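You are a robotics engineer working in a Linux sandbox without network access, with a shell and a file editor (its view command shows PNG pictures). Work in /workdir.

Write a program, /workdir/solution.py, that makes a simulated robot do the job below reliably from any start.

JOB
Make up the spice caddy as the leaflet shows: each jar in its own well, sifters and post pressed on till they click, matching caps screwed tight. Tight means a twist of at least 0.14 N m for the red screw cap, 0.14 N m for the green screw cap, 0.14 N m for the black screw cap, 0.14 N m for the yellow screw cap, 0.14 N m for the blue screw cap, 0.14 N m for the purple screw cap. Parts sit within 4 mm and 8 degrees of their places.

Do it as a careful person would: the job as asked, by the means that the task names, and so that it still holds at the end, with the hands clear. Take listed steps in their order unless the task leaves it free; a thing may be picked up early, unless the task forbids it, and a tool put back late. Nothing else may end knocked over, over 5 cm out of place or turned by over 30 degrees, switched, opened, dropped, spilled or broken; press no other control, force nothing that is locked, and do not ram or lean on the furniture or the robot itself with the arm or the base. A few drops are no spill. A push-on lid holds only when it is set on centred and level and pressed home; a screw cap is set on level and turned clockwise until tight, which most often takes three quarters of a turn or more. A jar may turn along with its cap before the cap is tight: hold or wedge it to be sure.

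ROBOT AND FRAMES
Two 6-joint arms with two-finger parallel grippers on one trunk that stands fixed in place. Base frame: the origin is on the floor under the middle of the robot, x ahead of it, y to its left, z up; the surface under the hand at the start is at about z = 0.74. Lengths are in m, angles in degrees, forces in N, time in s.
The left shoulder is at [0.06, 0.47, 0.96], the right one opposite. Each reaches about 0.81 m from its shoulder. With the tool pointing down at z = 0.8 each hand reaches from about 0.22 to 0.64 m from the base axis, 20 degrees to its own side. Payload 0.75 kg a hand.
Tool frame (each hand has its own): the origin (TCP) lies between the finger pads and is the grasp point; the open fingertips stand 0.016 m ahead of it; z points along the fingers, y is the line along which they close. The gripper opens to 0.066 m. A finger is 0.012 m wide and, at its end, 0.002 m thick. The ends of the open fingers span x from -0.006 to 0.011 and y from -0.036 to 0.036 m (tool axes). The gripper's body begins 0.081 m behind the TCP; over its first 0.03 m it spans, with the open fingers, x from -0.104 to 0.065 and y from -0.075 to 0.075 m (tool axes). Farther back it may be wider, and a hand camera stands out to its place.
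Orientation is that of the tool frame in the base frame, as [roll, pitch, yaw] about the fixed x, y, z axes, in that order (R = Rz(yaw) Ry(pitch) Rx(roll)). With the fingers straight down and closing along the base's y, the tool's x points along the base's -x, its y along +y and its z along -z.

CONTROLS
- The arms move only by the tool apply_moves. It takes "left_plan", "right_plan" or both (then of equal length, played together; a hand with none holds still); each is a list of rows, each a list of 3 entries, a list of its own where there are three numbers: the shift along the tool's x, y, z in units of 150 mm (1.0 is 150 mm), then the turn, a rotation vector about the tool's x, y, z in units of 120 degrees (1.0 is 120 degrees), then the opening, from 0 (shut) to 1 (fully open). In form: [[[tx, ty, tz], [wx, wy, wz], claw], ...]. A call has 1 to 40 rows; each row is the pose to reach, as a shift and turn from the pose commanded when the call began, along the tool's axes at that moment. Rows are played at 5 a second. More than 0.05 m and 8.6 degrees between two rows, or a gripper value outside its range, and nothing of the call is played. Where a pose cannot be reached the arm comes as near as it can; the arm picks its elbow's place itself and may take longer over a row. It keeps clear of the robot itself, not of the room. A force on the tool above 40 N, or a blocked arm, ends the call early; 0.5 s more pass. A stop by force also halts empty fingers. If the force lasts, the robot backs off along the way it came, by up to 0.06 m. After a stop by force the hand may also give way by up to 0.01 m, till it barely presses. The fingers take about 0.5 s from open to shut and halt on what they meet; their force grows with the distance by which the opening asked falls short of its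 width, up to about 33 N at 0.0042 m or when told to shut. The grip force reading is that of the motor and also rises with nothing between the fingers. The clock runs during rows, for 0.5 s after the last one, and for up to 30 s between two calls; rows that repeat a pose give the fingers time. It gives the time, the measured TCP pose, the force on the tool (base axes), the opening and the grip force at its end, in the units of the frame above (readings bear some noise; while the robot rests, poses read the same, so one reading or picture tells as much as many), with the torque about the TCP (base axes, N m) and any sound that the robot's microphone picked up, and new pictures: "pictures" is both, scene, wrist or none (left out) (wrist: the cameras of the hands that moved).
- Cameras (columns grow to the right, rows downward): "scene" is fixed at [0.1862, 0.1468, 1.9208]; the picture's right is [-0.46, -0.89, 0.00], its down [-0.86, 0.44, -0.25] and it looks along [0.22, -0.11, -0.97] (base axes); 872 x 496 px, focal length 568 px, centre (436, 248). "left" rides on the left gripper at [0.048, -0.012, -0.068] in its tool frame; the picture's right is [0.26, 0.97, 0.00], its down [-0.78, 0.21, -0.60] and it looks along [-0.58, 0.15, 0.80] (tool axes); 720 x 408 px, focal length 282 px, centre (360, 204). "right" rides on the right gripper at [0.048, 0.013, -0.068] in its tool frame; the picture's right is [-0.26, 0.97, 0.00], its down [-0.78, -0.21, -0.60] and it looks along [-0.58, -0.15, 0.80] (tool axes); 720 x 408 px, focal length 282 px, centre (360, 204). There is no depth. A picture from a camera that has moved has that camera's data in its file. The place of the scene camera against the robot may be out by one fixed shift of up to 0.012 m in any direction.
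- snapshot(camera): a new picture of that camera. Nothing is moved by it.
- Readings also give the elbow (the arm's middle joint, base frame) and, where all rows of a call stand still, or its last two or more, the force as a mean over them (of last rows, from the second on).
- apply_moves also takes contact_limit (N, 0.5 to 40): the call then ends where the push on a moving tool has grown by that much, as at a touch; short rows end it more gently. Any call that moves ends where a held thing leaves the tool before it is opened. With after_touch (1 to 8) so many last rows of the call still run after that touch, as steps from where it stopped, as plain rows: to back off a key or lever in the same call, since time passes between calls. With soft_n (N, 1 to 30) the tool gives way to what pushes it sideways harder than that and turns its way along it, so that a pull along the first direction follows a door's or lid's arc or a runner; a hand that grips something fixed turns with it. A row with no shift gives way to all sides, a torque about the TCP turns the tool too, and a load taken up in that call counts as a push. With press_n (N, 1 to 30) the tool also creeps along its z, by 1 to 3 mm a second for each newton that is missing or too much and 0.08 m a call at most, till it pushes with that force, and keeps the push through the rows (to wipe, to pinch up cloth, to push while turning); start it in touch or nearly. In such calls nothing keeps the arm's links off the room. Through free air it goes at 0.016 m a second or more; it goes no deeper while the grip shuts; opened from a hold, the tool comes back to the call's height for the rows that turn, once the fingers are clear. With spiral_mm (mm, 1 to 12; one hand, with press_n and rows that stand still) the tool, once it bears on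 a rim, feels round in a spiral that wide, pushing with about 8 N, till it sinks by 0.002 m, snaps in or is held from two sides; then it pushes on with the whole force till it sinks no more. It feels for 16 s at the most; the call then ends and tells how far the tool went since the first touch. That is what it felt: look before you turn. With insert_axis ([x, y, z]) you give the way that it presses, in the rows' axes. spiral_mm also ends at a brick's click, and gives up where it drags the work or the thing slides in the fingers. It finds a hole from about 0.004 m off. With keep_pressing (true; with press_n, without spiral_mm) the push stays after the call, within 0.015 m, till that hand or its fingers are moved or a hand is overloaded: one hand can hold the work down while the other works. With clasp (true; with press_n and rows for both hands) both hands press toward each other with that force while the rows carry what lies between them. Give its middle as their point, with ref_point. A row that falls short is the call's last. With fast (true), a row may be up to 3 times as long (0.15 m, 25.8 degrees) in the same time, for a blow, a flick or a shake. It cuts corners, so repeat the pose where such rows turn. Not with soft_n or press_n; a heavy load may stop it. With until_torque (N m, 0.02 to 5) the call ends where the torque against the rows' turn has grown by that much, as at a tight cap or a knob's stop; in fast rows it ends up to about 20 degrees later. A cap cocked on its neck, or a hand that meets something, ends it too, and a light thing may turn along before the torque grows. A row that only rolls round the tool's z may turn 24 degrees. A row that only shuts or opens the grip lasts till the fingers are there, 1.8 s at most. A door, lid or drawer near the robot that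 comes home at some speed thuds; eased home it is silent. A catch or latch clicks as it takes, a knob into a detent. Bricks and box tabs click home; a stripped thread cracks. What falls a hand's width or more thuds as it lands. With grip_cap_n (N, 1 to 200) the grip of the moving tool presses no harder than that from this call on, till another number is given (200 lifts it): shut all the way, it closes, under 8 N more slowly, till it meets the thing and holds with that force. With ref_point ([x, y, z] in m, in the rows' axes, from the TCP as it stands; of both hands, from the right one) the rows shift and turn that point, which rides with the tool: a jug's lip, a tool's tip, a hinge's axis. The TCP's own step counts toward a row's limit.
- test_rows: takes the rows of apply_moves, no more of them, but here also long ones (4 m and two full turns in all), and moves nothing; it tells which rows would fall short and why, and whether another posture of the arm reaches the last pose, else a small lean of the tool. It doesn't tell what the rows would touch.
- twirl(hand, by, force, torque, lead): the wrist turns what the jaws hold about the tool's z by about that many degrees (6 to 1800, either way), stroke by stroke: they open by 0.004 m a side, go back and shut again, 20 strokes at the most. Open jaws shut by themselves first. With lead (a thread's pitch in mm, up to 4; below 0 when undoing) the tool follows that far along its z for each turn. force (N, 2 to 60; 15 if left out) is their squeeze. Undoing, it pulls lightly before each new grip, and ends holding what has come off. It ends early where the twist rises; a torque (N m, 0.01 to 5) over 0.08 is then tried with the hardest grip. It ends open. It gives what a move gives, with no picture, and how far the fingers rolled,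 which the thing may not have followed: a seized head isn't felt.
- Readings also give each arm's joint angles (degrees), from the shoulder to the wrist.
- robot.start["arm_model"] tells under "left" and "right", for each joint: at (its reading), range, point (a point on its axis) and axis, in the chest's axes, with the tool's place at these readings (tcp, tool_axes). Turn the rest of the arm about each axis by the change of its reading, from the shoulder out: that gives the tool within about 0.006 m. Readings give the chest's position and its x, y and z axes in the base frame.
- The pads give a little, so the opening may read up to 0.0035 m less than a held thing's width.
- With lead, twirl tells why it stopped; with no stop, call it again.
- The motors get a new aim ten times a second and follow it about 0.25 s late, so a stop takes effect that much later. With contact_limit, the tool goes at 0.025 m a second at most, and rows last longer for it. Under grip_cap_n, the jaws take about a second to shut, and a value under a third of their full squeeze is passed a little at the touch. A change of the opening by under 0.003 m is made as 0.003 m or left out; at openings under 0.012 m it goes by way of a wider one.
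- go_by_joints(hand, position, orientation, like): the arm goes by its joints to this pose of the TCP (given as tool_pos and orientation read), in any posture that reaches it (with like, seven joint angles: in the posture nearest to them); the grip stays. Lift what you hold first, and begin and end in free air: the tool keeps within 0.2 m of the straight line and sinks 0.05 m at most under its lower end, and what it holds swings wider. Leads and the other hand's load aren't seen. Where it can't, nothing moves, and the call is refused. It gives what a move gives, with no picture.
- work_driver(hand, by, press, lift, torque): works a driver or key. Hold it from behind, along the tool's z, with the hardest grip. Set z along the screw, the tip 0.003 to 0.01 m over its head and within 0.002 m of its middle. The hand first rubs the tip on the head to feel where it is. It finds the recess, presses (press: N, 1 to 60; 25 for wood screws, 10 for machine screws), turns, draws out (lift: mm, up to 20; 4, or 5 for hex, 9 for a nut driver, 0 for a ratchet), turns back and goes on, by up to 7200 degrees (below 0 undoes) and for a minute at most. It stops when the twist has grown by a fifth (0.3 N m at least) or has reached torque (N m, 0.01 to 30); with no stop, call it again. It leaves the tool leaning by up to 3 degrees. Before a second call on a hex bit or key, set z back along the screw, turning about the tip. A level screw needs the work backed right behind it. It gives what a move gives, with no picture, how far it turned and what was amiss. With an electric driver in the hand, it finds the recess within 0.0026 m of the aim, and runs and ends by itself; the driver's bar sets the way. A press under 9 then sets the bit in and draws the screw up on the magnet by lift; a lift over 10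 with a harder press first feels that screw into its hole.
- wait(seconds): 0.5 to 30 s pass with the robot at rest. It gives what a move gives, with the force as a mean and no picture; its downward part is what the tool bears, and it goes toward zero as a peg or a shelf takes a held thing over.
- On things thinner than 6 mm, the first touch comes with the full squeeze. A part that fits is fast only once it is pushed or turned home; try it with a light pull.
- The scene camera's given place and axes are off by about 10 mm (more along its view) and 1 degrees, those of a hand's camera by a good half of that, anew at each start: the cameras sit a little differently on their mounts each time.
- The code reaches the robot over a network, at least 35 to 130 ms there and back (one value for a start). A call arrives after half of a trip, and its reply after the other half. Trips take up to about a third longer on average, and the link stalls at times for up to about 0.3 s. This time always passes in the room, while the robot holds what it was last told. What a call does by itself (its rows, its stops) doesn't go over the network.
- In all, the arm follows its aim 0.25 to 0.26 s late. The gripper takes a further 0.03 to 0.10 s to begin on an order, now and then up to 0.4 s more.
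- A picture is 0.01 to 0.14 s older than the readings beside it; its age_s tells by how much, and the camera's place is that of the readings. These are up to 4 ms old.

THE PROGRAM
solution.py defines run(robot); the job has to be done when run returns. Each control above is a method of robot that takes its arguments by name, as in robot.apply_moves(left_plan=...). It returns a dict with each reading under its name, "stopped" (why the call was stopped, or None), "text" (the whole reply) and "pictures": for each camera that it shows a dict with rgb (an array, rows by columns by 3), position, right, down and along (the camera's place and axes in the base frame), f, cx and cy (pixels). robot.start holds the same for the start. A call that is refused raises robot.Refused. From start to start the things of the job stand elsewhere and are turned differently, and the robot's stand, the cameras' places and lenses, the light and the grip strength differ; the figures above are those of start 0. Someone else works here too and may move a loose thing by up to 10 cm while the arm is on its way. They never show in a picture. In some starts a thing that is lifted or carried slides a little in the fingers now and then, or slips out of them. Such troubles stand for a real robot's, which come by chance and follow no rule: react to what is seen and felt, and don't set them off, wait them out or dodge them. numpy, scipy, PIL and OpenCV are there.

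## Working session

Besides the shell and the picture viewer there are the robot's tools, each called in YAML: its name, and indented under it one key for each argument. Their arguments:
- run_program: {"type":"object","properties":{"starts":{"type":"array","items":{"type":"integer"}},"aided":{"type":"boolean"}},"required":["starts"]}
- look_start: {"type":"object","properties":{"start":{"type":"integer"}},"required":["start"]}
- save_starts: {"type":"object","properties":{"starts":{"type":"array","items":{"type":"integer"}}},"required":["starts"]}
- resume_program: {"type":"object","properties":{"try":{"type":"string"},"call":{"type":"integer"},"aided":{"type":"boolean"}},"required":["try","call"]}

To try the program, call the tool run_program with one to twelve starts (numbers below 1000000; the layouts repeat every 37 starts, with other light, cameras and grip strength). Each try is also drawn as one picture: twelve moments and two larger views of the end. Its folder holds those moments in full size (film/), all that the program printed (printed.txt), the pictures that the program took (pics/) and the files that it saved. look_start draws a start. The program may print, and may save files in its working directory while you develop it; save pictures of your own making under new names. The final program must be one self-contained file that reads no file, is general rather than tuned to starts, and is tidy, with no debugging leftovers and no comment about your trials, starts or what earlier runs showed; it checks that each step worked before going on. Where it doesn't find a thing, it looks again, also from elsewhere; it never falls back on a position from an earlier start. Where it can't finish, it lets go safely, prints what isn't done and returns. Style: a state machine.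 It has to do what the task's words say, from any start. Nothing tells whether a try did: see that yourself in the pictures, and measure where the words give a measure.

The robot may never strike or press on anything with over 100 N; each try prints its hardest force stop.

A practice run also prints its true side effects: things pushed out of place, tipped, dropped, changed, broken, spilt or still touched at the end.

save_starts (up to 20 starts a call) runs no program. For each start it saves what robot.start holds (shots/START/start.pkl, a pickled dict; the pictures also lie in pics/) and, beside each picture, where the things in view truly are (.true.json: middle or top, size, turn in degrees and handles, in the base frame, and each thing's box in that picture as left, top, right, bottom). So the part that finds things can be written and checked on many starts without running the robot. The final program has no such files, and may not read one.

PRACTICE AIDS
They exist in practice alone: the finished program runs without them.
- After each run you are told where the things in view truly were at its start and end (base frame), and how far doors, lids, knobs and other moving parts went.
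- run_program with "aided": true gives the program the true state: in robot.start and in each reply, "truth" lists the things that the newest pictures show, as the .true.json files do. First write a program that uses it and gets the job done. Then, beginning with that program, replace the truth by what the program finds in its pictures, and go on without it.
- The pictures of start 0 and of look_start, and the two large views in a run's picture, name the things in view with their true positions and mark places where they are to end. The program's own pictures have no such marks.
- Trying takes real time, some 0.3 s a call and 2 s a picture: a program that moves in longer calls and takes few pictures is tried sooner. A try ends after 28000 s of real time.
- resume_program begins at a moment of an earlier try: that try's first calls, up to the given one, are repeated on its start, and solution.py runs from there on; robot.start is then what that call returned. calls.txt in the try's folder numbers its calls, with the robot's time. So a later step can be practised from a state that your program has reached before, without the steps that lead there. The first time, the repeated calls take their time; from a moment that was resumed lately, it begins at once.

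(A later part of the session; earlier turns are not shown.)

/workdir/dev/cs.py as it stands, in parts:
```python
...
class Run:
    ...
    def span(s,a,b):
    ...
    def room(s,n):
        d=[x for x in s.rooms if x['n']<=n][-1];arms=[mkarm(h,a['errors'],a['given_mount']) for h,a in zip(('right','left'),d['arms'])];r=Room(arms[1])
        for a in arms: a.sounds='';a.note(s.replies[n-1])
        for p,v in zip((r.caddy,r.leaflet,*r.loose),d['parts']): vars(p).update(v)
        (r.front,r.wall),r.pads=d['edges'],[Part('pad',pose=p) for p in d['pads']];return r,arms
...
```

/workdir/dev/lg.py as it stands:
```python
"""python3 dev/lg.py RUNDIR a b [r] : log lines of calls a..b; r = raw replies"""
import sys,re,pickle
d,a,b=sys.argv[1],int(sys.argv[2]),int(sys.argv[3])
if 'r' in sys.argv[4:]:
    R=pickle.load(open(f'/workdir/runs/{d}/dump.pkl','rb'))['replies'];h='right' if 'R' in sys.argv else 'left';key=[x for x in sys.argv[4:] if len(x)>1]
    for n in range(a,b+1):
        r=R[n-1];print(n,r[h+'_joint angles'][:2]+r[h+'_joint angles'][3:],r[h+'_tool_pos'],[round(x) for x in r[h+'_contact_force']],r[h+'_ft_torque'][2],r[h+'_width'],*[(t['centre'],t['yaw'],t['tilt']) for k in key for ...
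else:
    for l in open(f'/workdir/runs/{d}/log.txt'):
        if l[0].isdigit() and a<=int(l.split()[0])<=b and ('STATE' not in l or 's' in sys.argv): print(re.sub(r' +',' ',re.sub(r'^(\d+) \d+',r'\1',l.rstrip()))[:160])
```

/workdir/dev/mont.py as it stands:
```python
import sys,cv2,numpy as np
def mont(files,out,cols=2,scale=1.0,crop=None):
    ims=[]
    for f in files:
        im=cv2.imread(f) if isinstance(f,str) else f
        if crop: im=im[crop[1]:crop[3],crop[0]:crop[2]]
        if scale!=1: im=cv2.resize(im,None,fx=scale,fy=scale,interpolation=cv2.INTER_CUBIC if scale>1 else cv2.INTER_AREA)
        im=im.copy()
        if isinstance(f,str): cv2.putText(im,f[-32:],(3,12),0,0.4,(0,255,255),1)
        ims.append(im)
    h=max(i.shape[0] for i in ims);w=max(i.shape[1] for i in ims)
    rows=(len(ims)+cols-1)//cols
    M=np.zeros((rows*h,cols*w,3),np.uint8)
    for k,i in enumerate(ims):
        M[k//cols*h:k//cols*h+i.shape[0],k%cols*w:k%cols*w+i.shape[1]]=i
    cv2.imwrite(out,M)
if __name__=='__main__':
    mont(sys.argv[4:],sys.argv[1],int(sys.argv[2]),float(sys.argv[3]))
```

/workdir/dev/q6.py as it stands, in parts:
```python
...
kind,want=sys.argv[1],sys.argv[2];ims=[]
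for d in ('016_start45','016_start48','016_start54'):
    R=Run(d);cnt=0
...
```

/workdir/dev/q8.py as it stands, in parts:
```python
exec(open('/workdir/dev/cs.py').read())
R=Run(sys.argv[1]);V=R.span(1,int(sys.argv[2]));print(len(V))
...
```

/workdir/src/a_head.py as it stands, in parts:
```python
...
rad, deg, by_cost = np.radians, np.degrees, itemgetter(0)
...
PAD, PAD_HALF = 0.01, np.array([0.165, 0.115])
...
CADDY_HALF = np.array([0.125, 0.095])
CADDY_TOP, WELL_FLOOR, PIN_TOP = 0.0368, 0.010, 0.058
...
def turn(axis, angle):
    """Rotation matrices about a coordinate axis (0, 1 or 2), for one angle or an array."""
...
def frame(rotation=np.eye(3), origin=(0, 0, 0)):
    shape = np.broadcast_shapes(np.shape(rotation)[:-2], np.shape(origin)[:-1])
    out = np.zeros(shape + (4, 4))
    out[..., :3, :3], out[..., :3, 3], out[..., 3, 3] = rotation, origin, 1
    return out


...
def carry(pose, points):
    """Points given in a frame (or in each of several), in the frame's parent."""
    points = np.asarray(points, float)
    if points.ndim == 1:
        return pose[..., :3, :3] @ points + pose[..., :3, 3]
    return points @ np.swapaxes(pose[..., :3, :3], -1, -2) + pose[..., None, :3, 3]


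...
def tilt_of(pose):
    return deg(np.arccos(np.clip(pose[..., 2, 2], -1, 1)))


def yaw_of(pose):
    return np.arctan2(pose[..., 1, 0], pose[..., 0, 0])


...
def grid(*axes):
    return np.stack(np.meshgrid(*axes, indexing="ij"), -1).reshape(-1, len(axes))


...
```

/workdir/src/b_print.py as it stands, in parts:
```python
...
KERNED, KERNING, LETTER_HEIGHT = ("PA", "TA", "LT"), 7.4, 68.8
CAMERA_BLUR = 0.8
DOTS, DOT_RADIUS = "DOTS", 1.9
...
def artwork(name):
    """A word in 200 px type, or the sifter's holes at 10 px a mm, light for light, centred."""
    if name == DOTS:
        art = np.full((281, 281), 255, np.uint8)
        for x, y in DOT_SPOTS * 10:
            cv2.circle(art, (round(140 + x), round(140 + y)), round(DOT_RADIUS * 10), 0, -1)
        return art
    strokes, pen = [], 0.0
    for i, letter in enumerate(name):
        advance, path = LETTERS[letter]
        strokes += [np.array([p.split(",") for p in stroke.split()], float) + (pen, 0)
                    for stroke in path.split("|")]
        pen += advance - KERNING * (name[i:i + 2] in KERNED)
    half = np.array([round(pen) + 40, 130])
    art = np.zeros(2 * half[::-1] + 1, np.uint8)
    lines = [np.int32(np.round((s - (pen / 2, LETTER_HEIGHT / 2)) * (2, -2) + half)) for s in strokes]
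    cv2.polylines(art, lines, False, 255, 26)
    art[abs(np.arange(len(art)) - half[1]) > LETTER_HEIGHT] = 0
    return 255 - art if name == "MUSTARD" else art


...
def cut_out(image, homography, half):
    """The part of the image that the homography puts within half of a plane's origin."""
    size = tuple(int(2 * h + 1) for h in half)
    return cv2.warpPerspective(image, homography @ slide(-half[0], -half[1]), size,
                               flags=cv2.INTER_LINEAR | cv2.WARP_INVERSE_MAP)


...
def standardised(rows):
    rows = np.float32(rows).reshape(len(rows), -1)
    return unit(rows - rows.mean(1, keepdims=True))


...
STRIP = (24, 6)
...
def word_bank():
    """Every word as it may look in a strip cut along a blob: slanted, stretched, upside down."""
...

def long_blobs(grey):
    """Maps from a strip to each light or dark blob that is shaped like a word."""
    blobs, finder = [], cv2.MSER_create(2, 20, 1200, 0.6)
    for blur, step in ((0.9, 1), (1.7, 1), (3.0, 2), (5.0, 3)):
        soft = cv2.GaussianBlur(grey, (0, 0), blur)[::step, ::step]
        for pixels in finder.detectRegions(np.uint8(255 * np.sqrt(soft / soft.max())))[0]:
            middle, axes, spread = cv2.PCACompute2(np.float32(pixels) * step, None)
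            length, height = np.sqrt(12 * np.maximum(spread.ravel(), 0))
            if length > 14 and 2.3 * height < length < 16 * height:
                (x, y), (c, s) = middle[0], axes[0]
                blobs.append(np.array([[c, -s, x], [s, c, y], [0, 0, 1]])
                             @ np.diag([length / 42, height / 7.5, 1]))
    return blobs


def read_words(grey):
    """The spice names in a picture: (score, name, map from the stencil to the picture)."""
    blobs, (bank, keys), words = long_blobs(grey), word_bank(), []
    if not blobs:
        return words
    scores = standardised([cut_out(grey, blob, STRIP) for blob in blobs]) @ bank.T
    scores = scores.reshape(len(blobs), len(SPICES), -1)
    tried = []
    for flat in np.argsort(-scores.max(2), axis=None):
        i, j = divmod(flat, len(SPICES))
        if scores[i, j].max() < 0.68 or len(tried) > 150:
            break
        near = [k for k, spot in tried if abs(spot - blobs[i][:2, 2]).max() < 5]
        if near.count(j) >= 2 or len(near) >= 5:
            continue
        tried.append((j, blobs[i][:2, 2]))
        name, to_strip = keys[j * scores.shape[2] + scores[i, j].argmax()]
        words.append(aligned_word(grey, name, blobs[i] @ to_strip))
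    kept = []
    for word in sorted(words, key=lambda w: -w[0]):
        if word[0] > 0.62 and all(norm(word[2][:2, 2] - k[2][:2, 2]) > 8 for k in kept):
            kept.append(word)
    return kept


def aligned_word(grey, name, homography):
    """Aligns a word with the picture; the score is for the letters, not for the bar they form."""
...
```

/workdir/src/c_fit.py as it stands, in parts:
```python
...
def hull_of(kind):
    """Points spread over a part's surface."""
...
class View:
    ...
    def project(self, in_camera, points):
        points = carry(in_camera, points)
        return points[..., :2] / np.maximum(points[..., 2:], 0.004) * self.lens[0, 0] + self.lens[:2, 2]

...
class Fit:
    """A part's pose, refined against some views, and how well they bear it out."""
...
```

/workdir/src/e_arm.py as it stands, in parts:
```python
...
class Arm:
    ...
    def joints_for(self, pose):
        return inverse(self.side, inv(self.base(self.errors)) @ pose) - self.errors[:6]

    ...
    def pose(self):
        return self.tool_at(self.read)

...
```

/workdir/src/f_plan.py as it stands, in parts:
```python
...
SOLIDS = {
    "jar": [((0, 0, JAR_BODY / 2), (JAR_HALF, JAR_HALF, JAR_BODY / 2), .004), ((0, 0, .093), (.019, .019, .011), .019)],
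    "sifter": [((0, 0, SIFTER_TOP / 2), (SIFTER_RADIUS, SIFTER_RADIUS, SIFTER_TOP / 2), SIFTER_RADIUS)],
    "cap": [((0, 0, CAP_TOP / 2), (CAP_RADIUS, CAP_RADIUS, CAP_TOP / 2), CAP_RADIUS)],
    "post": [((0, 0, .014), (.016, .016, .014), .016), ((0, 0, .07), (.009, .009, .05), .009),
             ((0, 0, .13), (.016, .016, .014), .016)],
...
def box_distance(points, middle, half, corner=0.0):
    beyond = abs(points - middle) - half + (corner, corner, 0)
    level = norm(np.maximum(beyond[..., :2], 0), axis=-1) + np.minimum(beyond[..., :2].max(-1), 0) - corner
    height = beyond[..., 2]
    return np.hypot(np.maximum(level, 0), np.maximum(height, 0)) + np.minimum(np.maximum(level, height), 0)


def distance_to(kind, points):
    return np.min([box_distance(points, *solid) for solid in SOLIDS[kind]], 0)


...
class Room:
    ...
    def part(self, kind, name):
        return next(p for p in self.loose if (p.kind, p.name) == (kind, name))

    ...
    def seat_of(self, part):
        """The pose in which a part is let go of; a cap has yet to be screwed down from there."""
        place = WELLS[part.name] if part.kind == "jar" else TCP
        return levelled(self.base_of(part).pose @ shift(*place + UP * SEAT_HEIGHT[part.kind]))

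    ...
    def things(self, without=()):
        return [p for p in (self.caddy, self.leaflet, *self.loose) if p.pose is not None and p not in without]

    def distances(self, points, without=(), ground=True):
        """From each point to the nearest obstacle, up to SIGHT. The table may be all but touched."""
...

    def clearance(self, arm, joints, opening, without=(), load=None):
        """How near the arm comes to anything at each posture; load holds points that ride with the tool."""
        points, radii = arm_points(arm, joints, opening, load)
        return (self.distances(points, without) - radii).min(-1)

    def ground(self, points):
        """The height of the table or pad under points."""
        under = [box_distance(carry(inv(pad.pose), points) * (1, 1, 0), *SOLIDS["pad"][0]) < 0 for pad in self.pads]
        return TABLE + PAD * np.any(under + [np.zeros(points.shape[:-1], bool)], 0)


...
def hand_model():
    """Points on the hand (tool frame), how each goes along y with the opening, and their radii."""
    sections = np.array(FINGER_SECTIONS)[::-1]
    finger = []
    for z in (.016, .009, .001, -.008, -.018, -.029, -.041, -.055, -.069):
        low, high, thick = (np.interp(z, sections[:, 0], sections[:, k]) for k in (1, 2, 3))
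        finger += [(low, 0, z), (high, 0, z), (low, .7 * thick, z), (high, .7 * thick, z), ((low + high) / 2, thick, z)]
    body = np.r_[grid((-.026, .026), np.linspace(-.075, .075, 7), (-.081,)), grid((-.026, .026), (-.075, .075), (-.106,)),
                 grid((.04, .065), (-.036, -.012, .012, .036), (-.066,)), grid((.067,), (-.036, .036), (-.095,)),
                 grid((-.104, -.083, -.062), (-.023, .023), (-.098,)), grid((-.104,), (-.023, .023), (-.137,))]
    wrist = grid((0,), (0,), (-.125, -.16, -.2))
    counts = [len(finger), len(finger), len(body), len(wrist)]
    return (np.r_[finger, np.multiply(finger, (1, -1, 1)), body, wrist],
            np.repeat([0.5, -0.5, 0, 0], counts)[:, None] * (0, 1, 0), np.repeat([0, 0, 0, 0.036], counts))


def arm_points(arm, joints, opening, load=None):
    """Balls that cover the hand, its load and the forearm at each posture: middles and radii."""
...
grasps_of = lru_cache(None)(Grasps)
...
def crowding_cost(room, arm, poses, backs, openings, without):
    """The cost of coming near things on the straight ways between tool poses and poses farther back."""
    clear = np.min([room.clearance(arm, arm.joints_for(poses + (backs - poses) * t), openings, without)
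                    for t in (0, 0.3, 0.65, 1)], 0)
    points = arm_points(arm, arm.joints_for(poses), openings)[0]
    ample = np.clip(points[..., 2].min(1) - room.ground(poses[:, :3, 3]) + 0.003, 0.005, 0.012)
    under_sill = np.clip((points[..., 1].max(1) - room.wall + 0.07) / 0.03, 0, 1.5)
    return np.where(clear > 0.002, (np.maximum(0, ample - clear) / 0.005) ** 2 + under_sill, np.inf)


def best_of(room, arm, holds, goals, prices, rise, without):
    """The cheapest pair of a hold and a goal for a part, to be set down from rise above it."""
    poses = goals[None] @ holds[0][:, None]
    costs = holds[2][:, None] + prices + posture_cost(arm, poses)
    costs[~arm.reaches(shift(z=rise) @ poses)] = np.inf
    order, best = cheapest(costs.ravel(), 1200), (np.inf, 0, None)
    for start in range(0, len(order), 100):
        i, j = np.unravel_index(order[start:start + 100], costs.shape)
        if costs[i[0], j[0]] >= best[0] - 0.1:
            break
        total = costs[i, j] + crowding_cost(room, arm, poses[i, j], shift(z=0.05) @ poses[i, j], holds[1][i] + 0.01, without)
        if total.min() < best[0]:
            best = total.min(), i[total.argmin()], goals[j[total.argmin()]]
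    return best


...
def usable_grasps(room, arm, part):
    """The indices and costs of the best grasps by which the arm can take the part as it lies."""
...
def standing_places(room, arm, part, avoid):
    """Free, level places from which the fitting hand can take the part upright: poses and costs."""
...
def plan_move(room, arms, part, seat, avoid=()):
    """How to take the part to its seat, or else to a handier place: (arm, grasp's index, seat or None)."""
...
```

View /workdir/v/q.png

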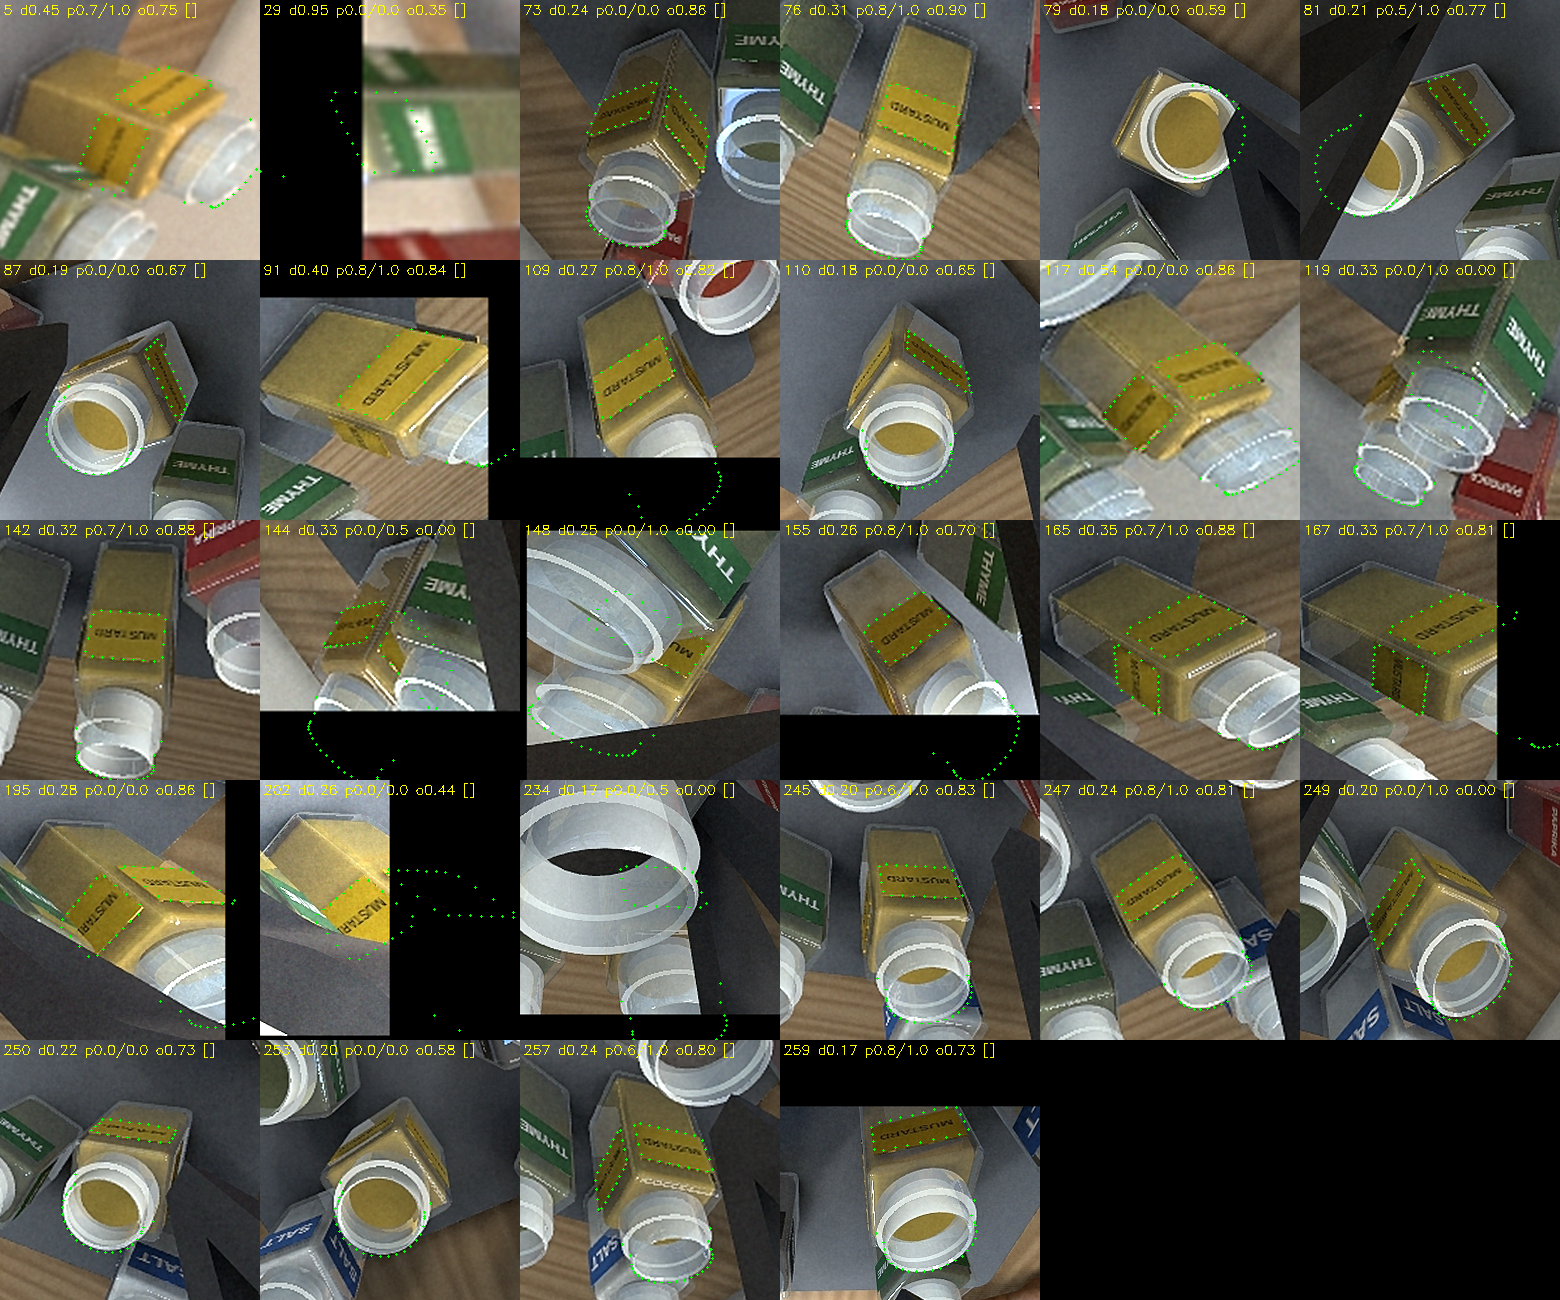

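View /workdir/v/q2.png

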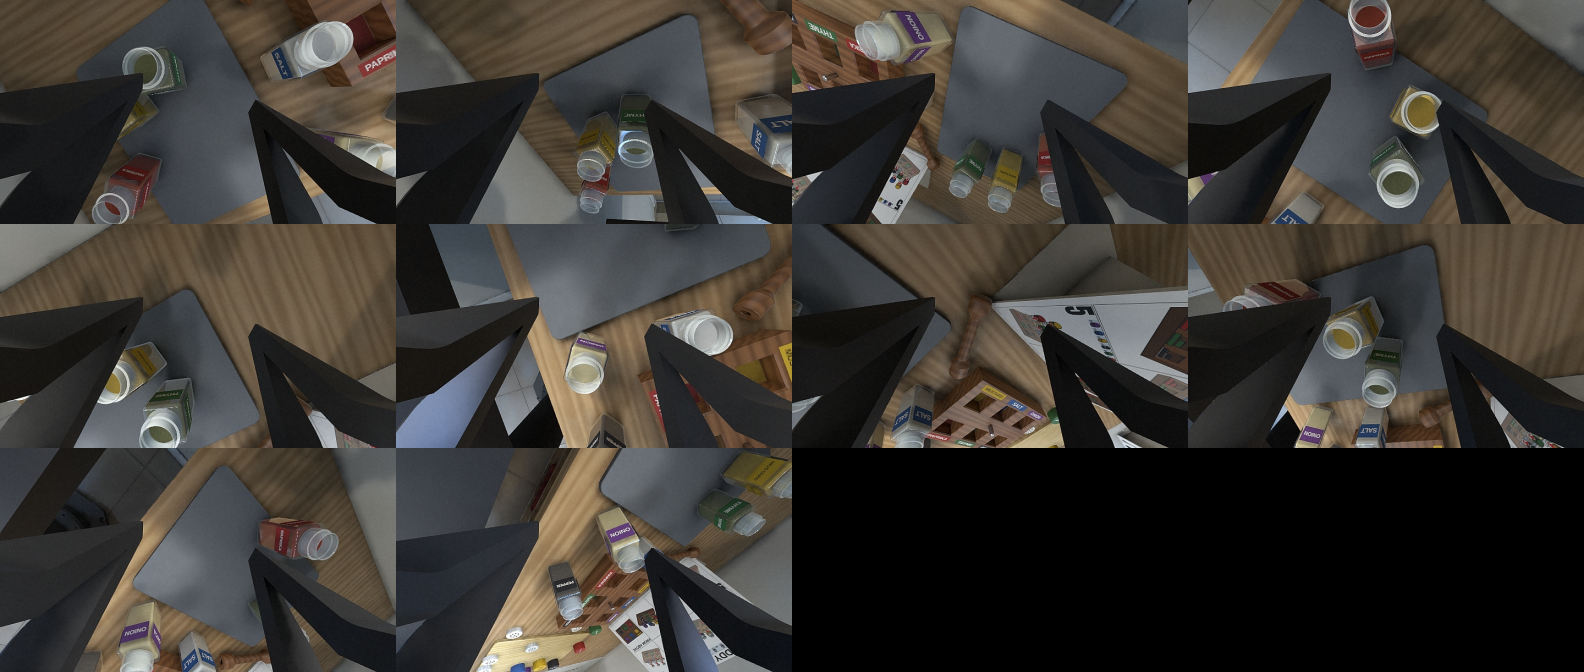

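```bash
cd /workdir; cat dev/h.py; cat dev/t8.py; ls runs | tr '\n' ' '; cat > dev/q9.py <<'E'
exec(open('/workdir/dev/cs.py').read())
R=Run('016_start48');V=R.span(1,260)
P=frame(turn(2,rad(-80)),np.array([0.501, 0.484, 0.802])+(-.004,.003,-.052));bank,keys=word_bank()
for v in V:
    f=Fit([v],'jar','MUSTARD',P,(8,4,2))
    if f.prints<.5: continue
    r=f.evidence[0].rows;c=r[:4,5].reshape(2,2).mean(0)
    B=[b for b in long_blobs(v.grey) if norm(b[:2,2]-c)<6];o=[]
    for b in B:
        s=(standardised([cut_out(v.grey,b,STRIP)])@bank.T).reshape(6,-1)[2];k=keys[2*len(s)+s.argmax()]
        o.append((round(float(s.max()),2),round(aligned_word(v.grey,'MUSTARD',b@k[1])[0],2),round(norm(b[:2,0])*42),round(norm(b[:2,1])*7.5,1)))
    print(v.n,'len %.0f'%(2*norm(r[:2,5]-r[2:4,5])),len(B),str(sorted(o)[::-1][:3]).replace('np.float64',''))
E
python3 dev/q9.py
```

```text
import pickle,sys,time,glob
sys.path.insert(0,'/workdir/dev')
from mont import mont
for f in sorted(glob.glob('/workdir/src/[a-d]_*.py')): exec(compile(open(f).read(),f,'exec'))
np.set_printoptions(suppress=True,linewidth=200)
ERROR_SPREAD=np.r_[.016,.008,.008,.05,.025,.035,[.007]*3,.004,.004,.006,.004,.007,1e-5,.004,.003,.002]
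def rpose(r,h):
    a=rad(r[h+'_orientation']);return frame(turn(2,a[2])@turn(1,a[1])@turn(0,a[0]),r[h+'_tool_pos'])
class FA:
    def __init__(s,r,h):
        s.side=h;s.errors=np.zeros(len(ERROR_SPREAD));s.blur=.8;p=r['pictures'][h]
        u,_,v=np.linalg.svd(np.c_[p['right'],p['down'],p['along']]);s.given=inv(rpose(r,h))@frame(u@v,p['position'])
    mount=property(lambda s:s.given@from_twist(s.errors[6:12]))
    def tool_at(s,q): return s.camera_at(q,s.errors)@inv(s.mount)
    def camera_at(s,q,e): return shift(*SHOULDERS[s.side])@from_twist(e[12:])@shift(*-SHOULDERS[s.side])@forward(s.side,q+e[:6])@s.given@from_twist(e[6:12])
    def view(s,r):
        s.read=inverse(s.side,rpose(r,s.side));s.width=r[s.side+'_width'];return View(s,r['pictures'][s.side])
COL=dict(zip(SPICES,'purple blue yellow black green red'.split()))
STARTS=[38,39,44,45,46,48,50,54,57,60]
def load(s):
    L=pickle.load(open(f'/workdir/runs/015_start{s}/log.pkl','rb'));A={h:FA(L[0],h) for h in SHOULDERS};V={}
    for i,r in enumerate(L):
        for h in A:
            if h in r['pictures'] and i: V[i,h[0]]=A[h].view(r)
    try: W=pickle.load(open(f'/workdir/dev/words_{s}.pkl','rb'))
    except OSError:
        W={k:read_words(v.grey,.8) for k,v in V.items()};pickle.dump(W,open(f'/workdir/dev/words_{s}.pkl','wb'))
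    for k in V: V[k].words=W[k]
    TR={}
    for r in L:
        for t in r.get('truth',[]): TR[t['name'] if 'sifter' not in t['name'] else 'sifter%.2f%.2f'%tuple(t['centre'][:2])]=t
    return L,A,V,TR

def cal(s):
    L,A,V,TR=load(s);d=pickle.load(open('/workdir/dev/corr.pkl','rb'))[s];S=[]
    for i,k,q,K,rows,_ in d['S']:
        e=Evidence(V[k]);e.rows=rows[rows[:,6]>.4];S.append((i,e))
    P=calibrate(list(A.values()),d['P'],S)
    for v in V.values(): v.place()
    return L,A,V,TR,dict(zip(d['names'],P)),dict(zip(d['names'],d['P']))
def crop(v,pose,kind,name,size=300,fit=None,half=None):
    C=inv(v.camera)@pose;c=v.project(C,[UP*HEIGHTS[kind]/2])[0];r=(half or max(HEIGHTS[kind]*.62,.035))*282/carry(C,UP*HEIGHTS[kind]/2)[2];k=size/2/r
    A=np.array([[k,0,size/2-k*c[0]],[0,k,size/2-k*c[1]]]);im=cv2.warpAffine(v.rgb[...,::-1],A,(size,size),flags=cv2.INTER_CUBIC)
    im=np.uint8(np.clip(im*(230/np.percentile(im,99)),0,255));eye=inv(C)[:3,3]
    pts=(label_outline(eye) if kind=='jar' else turned_outline(PROFILES[kind],eye))[0]
    for p in v.project(C,pts)@A[:,:2].T+A[:,2]: cv2.circle(im,(round(p[0]),round(p[1])),1,(0,255,0),-1)
    return im
exec(open('dev/h.py').read())
from types import SimpleNamespace as NS
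OUT={}
for s in (list(map(int,sys.argv[1:])) or STARTS):
    L,A,V,TR,P,P0=cal(s);t=time.time();off=(P['caddy','']-P0['caddy',''])[:3,3];known=[NS(kind='caddy',name='',pose=P['caddy',''])];vs=list(V.values());o=[]
    for kind in('cap','jar','sifter'):
        for n in SPICES:
            f=find_by_print(vs,kind,n,known)
            if f is None: o.append(f'MISS {kind} {n}');continue
            known.append(f);c=centre_of(kind,f.pose)-off
            tr=[t for k,t in TR.items() if k==COL[n]+' screw cap' and kind=='cap' or k==f'square {n.lower()} jar' and kind=='jar' or kind=='sifter' and 'sifter' in k]
            e=min([norm(t['centre']-c) for t in tr],default=-.001)*1000
            if e>8 or f.outline<.72 or f.prints<1.5: o.append(f'{kind} {n} e{e:.0f} p{f.prints:.1f}/{f.prints_due:.0f} o{f.outline:.2f} w{f.witnesses} fl{floor_of(kind,f.pose)*1000:.0f} t{tilt_of(f.pose):.0f}')
    print(s,round(time.time()-t),' | '.join(o));OUT[s]=[(k.kind,k.name,k.pose) for k in known]
if len(sys.argv)<2: pickle.dump(OUT,open('dev/found.pkl','wb'))
003_start0 004_start17 004_start19 004_start6 005_start0 005_start37 005_start74 006_start6 007_start6 008_start1 008_start6 009_start6 010_start6 011_start6 012_start6 013_start6 014_start6 015_start38 015_start39 015_start44 015_start45 015_start46 015_start48 015_start50 015_start54 015_start57 015_start60 016_start45 016_start48 016_start54 5 len 25 0 []
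76 len 33 1 [(0.82, 0.57, 32, (3.8))]
81 len 47 0 []
91 len 51 0 []
109 len 44 0 []
115 len 36 0 []
142 len 31 2 [(0.84, 0.55, 30, (3.8)), (0.82, 0.55, 29, (3.9))]
155 len 40 0 []
165 len 40 0 []
167 len 47 0 []
177 len 27 1 [(0.56, 0.08, 27, (8.8))]
245 len 45 0 []
247 len 39 0 []
257 len 36 0 []
259 len 76 0 []
```

```bash
cd /workdir; python3 - <<'E'
from dev.ed import *
cut('b','def long_blobs','def read_words','''def long_blobs(grey):
    """Maps from a strip to each light or dark blob that is shaped like a word."""
    blobs, finder = [], cv2.MSER_create(2, 20, 1200, 0.6)
    for blur, step in ((0.9, 1), (1.7, 1), (3.0, 2), (5.0, 3)):
        soft = cv2.GaussianBlur(grey, (0, 0), blur)[::step, ::step]
        regions = list(finder.detectRegions(np.uint8(255 * np.sqrt(soft / soft.max())))[0])
        darker = cv2.morphologyEx(np.log(soft + 0.002), cv2.MORPH_BLACKHAT, cv2.getStructuringElement(2, (13, 13)))
        for least in (0.1, 0.18, 0.3):
            _, labels, boxes, _ = cv2.connectedComponentsWithStats(np.uint8(darker > least), connectivity=4)
            regions += [np.argwhere(labels[y:y + h, x:x + w].T == k) + (x, y)
                        for k, (x, y, w, h, area) in enumerate(boxes) if 40 < area < 600]
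        for pixels in regions:
            middle, axes, spread = cv2.PCACompute2(np.float32(pixels) * step, None)
            length, height = np.sqrt(12 * np.maximum(spread.ravel(), 0))
            if length > 14 and 2.3 * height < length < 16 * height:
                (x, y), (c, s) = middle[0], axes[0]
                blobs.append(np.array([[c, -s, x], [s, c, y], [0, 0, 1]]) @ np.diag([length / 42, height / 7.5, 1]))
    return blobs


''')
sub('b','if word[0] > 0.62 and all(','least = 0.48 if word[1] == DARK_WORD else 0.62\n        if word[0] > least and all(')
sub('b','name == "MUSTARD"','name == DARK_WORD')
sub('b','CAMERA_BLUR = 0.8','CAMERA_BLUR, DARK_WORD = 0.8, "MUSTARD"')
E
cat >> dev/q9.py <<'E'
    t=time.time();w=read_words(v.grey);print('     ',[round(x[0],2) for x in w if norm(x[2][:2,2]-c)<6],sum(x[1]=='MUSTARD' for x in w),len(long_blobs(v.grey)),round(time.time()-t,2))
E
python3 dev/q9.py | paste - -
```

```text
5 len 25 0 []	      [] 2 1590 0.77
76 len 33 5 [(0.84, 0.57, 33, (3.9)), (0.84, 0.57, 30, (3.5)), (0.83, 0.58, 33, (4.5))]	      [0.57] 1 1157 0.52
81 len 47 4 [(0.85, 0.64, 46, (3.4)), (0.78, 0.64, 44, (3.3)), (0.76, 0.64, 48, (4.3))]	      [0.64] 1 733 0.35
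91 len 51 4 [(0.78, 0.66, 51, (4.8)), (0.7, 0.66, 50, (5.7)), (0.66, 0.66, 50, (5.9))]	      [0.66] 1 1205 0.7
109 len 44 5 [(0.85, 0.66, 42, (4.5)), (0.84, 0.66, 43, (4.7)), (0.78, 0.66, 44, (5.4))]	      [0.66] 1 598 0.33
115 len 36 4 [(0.78, 0.39, 36, (3.3)), (0.7, 0.27, 32, (2.9)), (0.63, 0.39, 33, (4.6))]	      [] 1 906 0.43
142 len 31 6 [(0.87, 0.55, 30, (3.9)), (0.84, 0.55, 30, (3.8)), (0.84, 0.55, 28, (3.7))]	      [0.55] 2 808 0.45
155 len 40 4 [(0.85, 0.65, 39, (5.1)), (0.85, 0.65, 38, (4.7)), (0.73, 0.65, 40, (6.2))]	      [0.65] 3 1079 0.49
165 len 40 4 [(0.79, 0.6, 40, (4.5)), (0.76, 0.6, 39, (5.3)), (0.72, 0.6, 38, (5.4))]	      [0.6] 2 1377 0.67
167 len 47 5 [(0.79, 0.6, 47, (5.4)), (0.78, 0.6, 45, (5.0)), (0.76, 0.6, 46, (6.6))]	      [0.6] 2 1298 0.73
177 len 27 6 [(0.62, 0.65, 28, (7.8)), (0.59, 0.64, 29, (8.1)), (0.57, 0.07, 26, (9.3))]	      [] 1 957 0.47
245 len 45 0 []	      [] 0 1255 0.58
247 len 39 4 [(0.86, 0.64, 39, (3.6)), (0.86, 0.64, 37, (3.5)), (0.77, 0.64, 40, (4.5))]	      [0.64] 2 1090 0.46
257 len 36 4 [(0.73, 0.52, 36, (3.0)), (0.72, 0.52, 36, (3.3)), (0.72, 0.52, 33, (2.8))]	      [0.52] 1 1162 0.46
259 len 76 1 [(0.52, 0.36, 74, (5.6))]	      [] 0 1398 0.63
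```

```bash
cd /workdir; sed -i 's/read_words(v.grey,.8)/read_words(v.grey)/; s/e=Evidence(V\[k\]);e.rows=rows\[rows\[:,6\]>.4\]/e=Evidence(V[k],np.eye(4));e.rows=np.c_[rows,0*rows[:,0]][rows[:,6]>.4]/' dev/h.py; rm dev/words_*.pkl; timeout 570 python3 dev/t8.py
```

```text
38 6 MISS sifter PAPRIKA
39 5 cap SALT e-1 p1.1/2 o0.89 w13 fl1 t18 | sifter ONION e120 p7.0/7 o0.91 w13 fl10 t0
44 4 MISS sifter PAPRIKA
45 5 
46 3 jar PEPPER e1 p1.3/2 o0.78 w13 fl9 t1 | sifter THYME e158 p1.0/1 o0.94 w17 fl0 t1 | MISS sifter PAPRIKA
48 5 jar MUSTARD e1 p1.4/4 o0.78 w14 fl9 t0 | jar PAPRIKA e1 p1.2/2 o0.81 w10 fl9 t1
50 4 MISS cap PAPRIKA | MISS jar ONION | MISS jar PEPPER
54 4 sifter PEPPER e90 p3.0/3 o0.89 w12 fl-0 t1
57 4 MISS sifter PAPRIKA
60 4 jar THYME e1 p6.9/7 o0.63 w9 fl-0 t92 | sifter SALT e205 p2.0/2 o0.92 w18 fl9 t1
```

```bash
cd /workdir; python3 dev/lg.py 016_start54 600 640; python3 dev/lg.py 016_start54 615 628 r; grep -n "no way" runs/016_start*/log.txt | head
```

```text
601 creep 22.8/0.5 11.4/0.4 6.8/0.7 3.7/0.8 1.4/0.1 0.8/0.9 0.9/0.4 -0.1/0.2 [-4.7, -3.1, 6.1]
602 grip 0.0367
604 hold mustard sifter p1.0/1.0 o0.75/36 w1 [ 0.3695 -0.3057 0.782 ] t4.0 err[ 5 1 -1] tt1 #71 slid [ 0.2 4.1 1.2 -1.5 -0. -1. ] 0.0367
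606 hold mustard sifter p0.9/1.0 o0.76/36 w1 [ 0.3552 -0.0483 0.7606] t3.0 err[ 3 1 -1] tt3 #72 slid [ 0.5 -4.5 0.2 0.8 -0. 0.6] 0.0367
609 creep 8.8/2.5 3.6/1.6 0.5/1.2 [-2.5, -4.8, 3.7]
614 update mustard sifter p1.0/1.0 o0.78/50 w1 [ 0.3566 -0.0402 0.7438] t0.5 err[ 3 1 -2] tt0 #73 moved [-0.1 0.4 -2.2]
614 plans mustard sifter [(1.1, 'left', 10, True)]
619 update mustard sifter p2.0/2.0 o0.78/103 w2 [ 0.3576 -0.0412 0.7438] t0.7 err[ 4 0 -2] tt0 #74 moved [ 1. -1. 0.]
626 creep 18.5/3.6 9.3/1.4 7.0/1.1 6.9/1.3 6.7/2.2 7.2/1.5 [2.9, -8.7, 6.1]
626 TROUBLE mustard sifter the fingers did not get round the mustard sifter
630 plans mustard sifter [(1.0, 'left', 10, True)]
634 update mustard sifter p1.9/2.0 o0.70/98 w2 [ 0.357 -0.041 0.7444] t0.8 err[ 3 0 -2] tt0 #75 moved [-0.6 0.1 0.6]
615 [6.0, -23.0, 118.3, 2.8, 84.3, 4.9] [0.2957, 0.4351, 1.0325] [0, -1, 1] 0.02 0.0659
616 [60.9, 58.6, 42.9, -7.1, 73.3, 54.2] [0.3726, -0.0422, 0.8084] [2, -2, 2] -0.05 0.0659
617 [60.9, 58.6, 42.9, -7.1, 73.2, 54.3] [0.3728, -0.0425, 0.8079] [1, -1, 3] -0.04 0.0659
618 [63.3, 55.4, 52.7, -7.6, 67.4, 57.6] [0.3436, -0.0392, 0.7908] [5, -10, -2] -0.08 0.0659
619 [63.3, 55.3, 53.0, -7.6, 67.3, 57.7] [0.3431, -0.0386, 0.7903] [5, -11, -2] 0.0 0.0659
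620 [63.3, 55.3, 53.0, -7.6, 67.3, 57.7] [0.3431, -0.0386, 0.7905] [5, -8, -3] 0.02 0.0588
621 [62.2, 56.2, 54.3, -7.4, 63.3, 57.6] [0.3541, -0.0371, 0.7748] [0, -1, 2] 0.03 0.0588
622 [62.1, 57.8, 53.1, -7.1, 62.9, 57.1] [0.3546, -0.0395, 0.7656] [-6, 10, 2] 0.05 0.0588
623 [62.1, 58.1, 53.0, -7.1, 62.6, 57.1] [0.3548, -0.04, 0.7633] [-4, 6, 6] 0.03 0.0588
624 [62.1, 58.1, 53.0, -7.0, 62.5, 57.1] [0.3547, -0.0407, 0.7633] [-5, 8, 8] -0.01 0.0588
625 [62.1, 58.4, 52.3, -7.0, 62.9, 57.1] [0.355, -0.0417, 0.7631] [-4, 7, 10] 0.08 0.0588
626 [62.1, 58.0, 53.2, -7.3, 62.2, 57.2] [0.3549, -0.0407, 0.7636] [3, -9, 6] 0.12 0.0588
627 [62.1, 57.8, 53.2, -7.3, 62.5, 57.2] [0.355, -0.0398, 0.7644] [-4, 7, 0] 0.04 0.0588
628 [62.1, 57.8, 52.7, -7.4, 63.1, 57.2] [0.3558, -0.0399, 0.7671] [-3, 9, 1] 0.01 0.0588
runs/016_start54/log.txt:820:1700 2063 TROUBLE paprika cap there is no way to take the paprika cap
runs/016_start54/log.txt:825:1702 2065 TROUBLE paprika cap there is no way to take the paprika cap
```

```bash
cd /workdir; cat > dev/q10.py <<'E'
exec(open('/workdir/dev/cs.py').read())
R=Run(sys.argv[1]);n=int(sys.argv[2]);room,arms=R.room(n);arm=arms[sys.argv[3]=='l']
pts,radii=arm_points(arm,arm.read[None],arm.width)
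for p in room.things()+room.pads:
    d=distance_to(p.kind,carry(inv(p.pose),pts[0]))-radii
    if d.min()<.03: print(p,d.min().round(4),carry(inv(arm.pose),pts[0][d.argmin()]).round(3),p.pose[:3,3].round(3))
ims=[]
for v in R.span(n-12,n+10)[:4]:
    im=v.rgb[...,::-1].copy()
    for p in room.things()+room.pads:
        H=hull_of(p.kind) if p.kind!='pad' else hull_of('caddy')[1::2]/np.r_[CADDY_HALF,CADDY_TOP]*np.r_[PAD_HALF,PAD]
        for q in v.project(inv(v.camera)@p.pose,H):
            if abs(q).max()<2000: cv2.circle(im,(round(q[0]),round(q[1])),2,(0,255,0),-1)
    ims.append(im)
mont(ims,'v/q.png',2)
E
python3 dev/q10.py 016_start54 626 l
```

```text
caddy 0.0055 [ 0.     0.048 -0.018] [0.402 0.136 0.74 ]
pepper jar 0.0087 [-0.002  0.065 -0.069] [0.358 0.055 0.75 ]
mustard sifter 0.0091 [0.008 0.029 0.016] [ 0.357 -0.04   0.738]
paprika sifter 0.0096 [ 0.01  -0.034  0.009] [ 0.337 -0.1    0.738]
```

View /workdir/v/q.png

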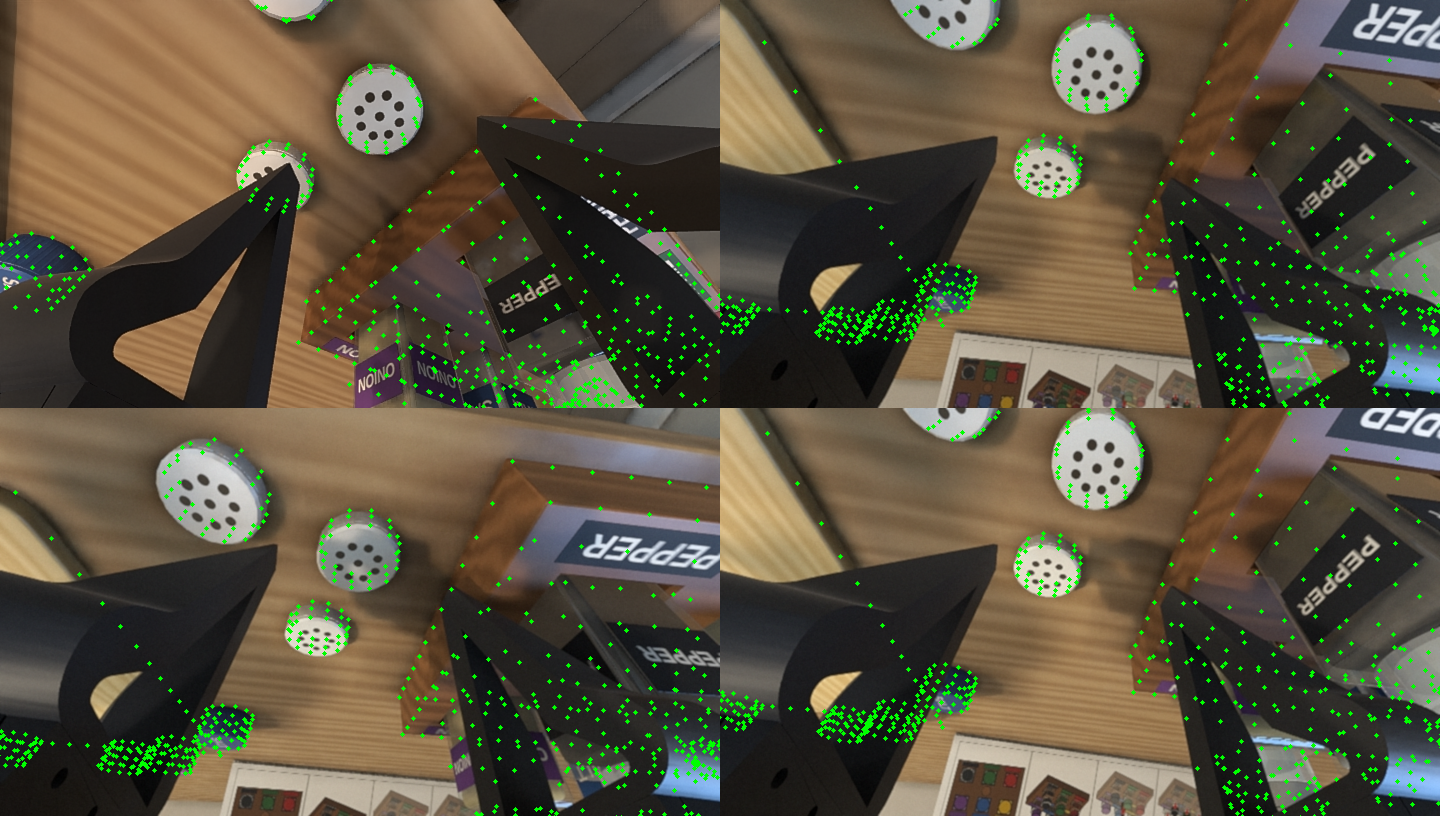

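```bash
cd /workdir; python3 - <<'E'
from dev.ed import *
cut('f','    body = np.r_[grid((-.026, .026)','    wrist = grid(','''    rim = grid(np.linspace(-1, 1, 5), np.linspace(-1, 1, 5), (0,))
    rim = rim[abs(rim).max(1) == 1]
    body = np.r_[grid((-.026, .026), np.linspace(-.06, .06, 9), (-.081,)),
                 grid(np.linspace(-.026, .026, 5), (-.075, .075), (-.081, -.104)),
                 rim * (.013, .036, 0) + (.053, 0, -.066), grid((.067,), (-.036, 0, .036), (-.095,)),
                 rim * (.021, .023, 0) + (-.083, 0, -.098), grid((-.104,), (-.023, 0, .023), (-.137,))]
''')
sub('f','''    def clearance(self, arm, joints, opening, without=(), load=None):''','''    def clearance(self, arm, joints, opening, without=(), load=None, ground=True):''')
sub('f','return (self.distances(points, without) - radii).min(-1)','return (self.distances(points, without, ground) - radii).min(-1)')
cut('f','    clear = np.min([room.clearance(arm, arm.joints_for(poses + (backs','def best_of(','''    clear = np.min([room.clearance(arm, arm.joints_for(poses + (backs - poses) * t), openings, without, ground=False)
                    for t in (0, 0.3, 0.65, 1)], 0)
    points, radii = arm_points(arm, arm.joints_for(poses), openings)
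    above = (points[..., 2] - radii - room.ground(points, 0.005)).min(1)
    under_sill = np.clip((points[..., 1].max(1) - room.wall + 0.07) / 0.03, 0, 1.5)
    cost = (np.maximum(0, 0.016 - clear) / 0.007) ** 2 + (np.maximum(0, 0.002 - above) / 0.003) ** 2 + under_sill
    return np.where((clear > 0.002) & (above > -0.001), cost, np.inf)


''')
sub('f','''    def ground(self, points):
        """The height of the table or pad under points."""
        under = [box_distance(carry(inv(pad.pose), points) * (1, 1, 0), *SOLIDS["pad"][0]) < 0 for pad in self.pads]''','''    def ground(self, points, near=0.0):
        """The height of the table or pad under points."""
        under = [distance_to("pad", carry(inv(pad.pose), points) * (1, 1, 0)) < near for pad in self.pads]''')
E
python3 dev/lg.py 016_start54 1685 1725 | cut -c1-140; cat > dev/q11.py <<'E'
exec(open('/workdir/dev/cs.py').read())
D=print
R=Run('016_start54');room,arms=R.room(1700);p=room.part('cap','PAPRIKA');p.last_seen=p.centre
for q in room.things()+room.pads: 
    if not q.done: print(q,q.pose[:3,3].round(3),tilt_of(q.pose).round(),deg(yaw_of(q.pose)).round())
for a in arms:
    c,k=usable_grasps(room,a,p);print(a.side,len(c),grasps_of('cap').pitches[c][:10],k[:10].round(1))
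print(plan_move(room,arms,p,room.seat_of(p)))
P,C=standing_places(room,arms[0],p,());print(P[::16,:3,3].round(2),C[::16].round(1))
E
python3 dev/q11.py
```

```text
1685 grip 0.0443
1687 hold thyme cap p1.0/1.0 o0.78/35 w1 [ 0.5173 -0.2595 0.7857] t2.7 err[4 0 0] tt0 #204 slid [-0. 2.4 0.1 -1.4 -0.1 0.1] 0.0443
1689 hold thyme cap p1.0/1.0 o0.76/36 w1 [ 0.3352 -0.1032 0.7792] t2.5 err[2 1 0] tt2 #205 slid [ 0.1 -2.3 -0.1 0.9 0.2 -0.8] 0.0443
1695 creep 12.2/1.9 5.0/1.2 2.5/0.9 2.4/1.5 2.4/1.8 2.4/1.9 [-2.9, -5.6, 8.6]
1700 update thyme cap p1.0/1.0 o0.87/56 w1 [ 0.338 -0.0984 0.7531] t0.7 err[3 1 0] tt0 #206 moved [0.2 0.3 0.1]
1700 plans paprika cap []
1700 TROUBLE paprika cap there is no way to take the paprika cap
1702 plans paprika cap []
1702 TROUBLE paprika cap there is no way to take the paprika cap
1704 plans salt cap [(6.0, 'right', 10, False)]
1708 update salt cap p2.0/2.0 o0.83/116 w2 [ 0.4378 -0.039 0.7529] t0.5 err[3 1 0] tt0 #207 moved [ 0. -0.2 0.4]
1714 creep 28.9/0.7 12.8/0.3 5.7/0.5 3.5/1.0 1.1/0.8 -0.1/1.3 [-5.6, -6.3, 1.4]
1715 grip 0.0445
1717 hold salt cap p1.0/1.0 o0.74/34 w1 [ 0.437 -0.0408 0.7733] t3.2 err[3 1 0] tt1 #208 slid [-0.4 2.5 0.5 0.5 -0.1 -0.2] 0.0445
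1719 hold salt cap p1.0/1.0 o0.74/34 w1 [ 0.4368 -0.0395 0.7787] t0.1 err[3 2 0] tt2 #209 slid [-0. 0.1 0. 0. -0. -0. ] 0.0445
1725 creep 14.5/1.4 7.7/0.4 3.2/0.9 2.9/1.2 2.5/1.4 2.5/1.5 [-3.2, -3.7, 8.1]
caddy [0.402 0.136 0.74 ] 0.0 -89.0
leaflet [0.756 0.028 0.74 ] 0.0 -9.0
mustard sifter [ 0.357 -0.041  0.738] 1.0 22.0
salt cap [ 0.438 -0.039  0.74 ] 0.0 -23.0
mustard cap [ 0.417 -0.239  0.75 ] 1.0 -67.0
thyme cap [ 0.338 -0.099  0.74 ] 1.0 -158.0
paprika cap [ 0.705 -0.299  0.74 ] 0.0 63.0
post [0.416 0.303 0.766] 90.0 98.0
pad [ 0.508 -0.292  0.74 ] 0.0 0.0
pad [0.488 0.388 0.74 ] 0.0 2.0
right 19 [30 30 30 30 30 30 30 30 42 42] [2.3 2.3 2.5 2.6 3.2 3.2 3.4 3.5 3.5 3.7]
left 0 [] []
plans paprika cap []
None
[] []
```

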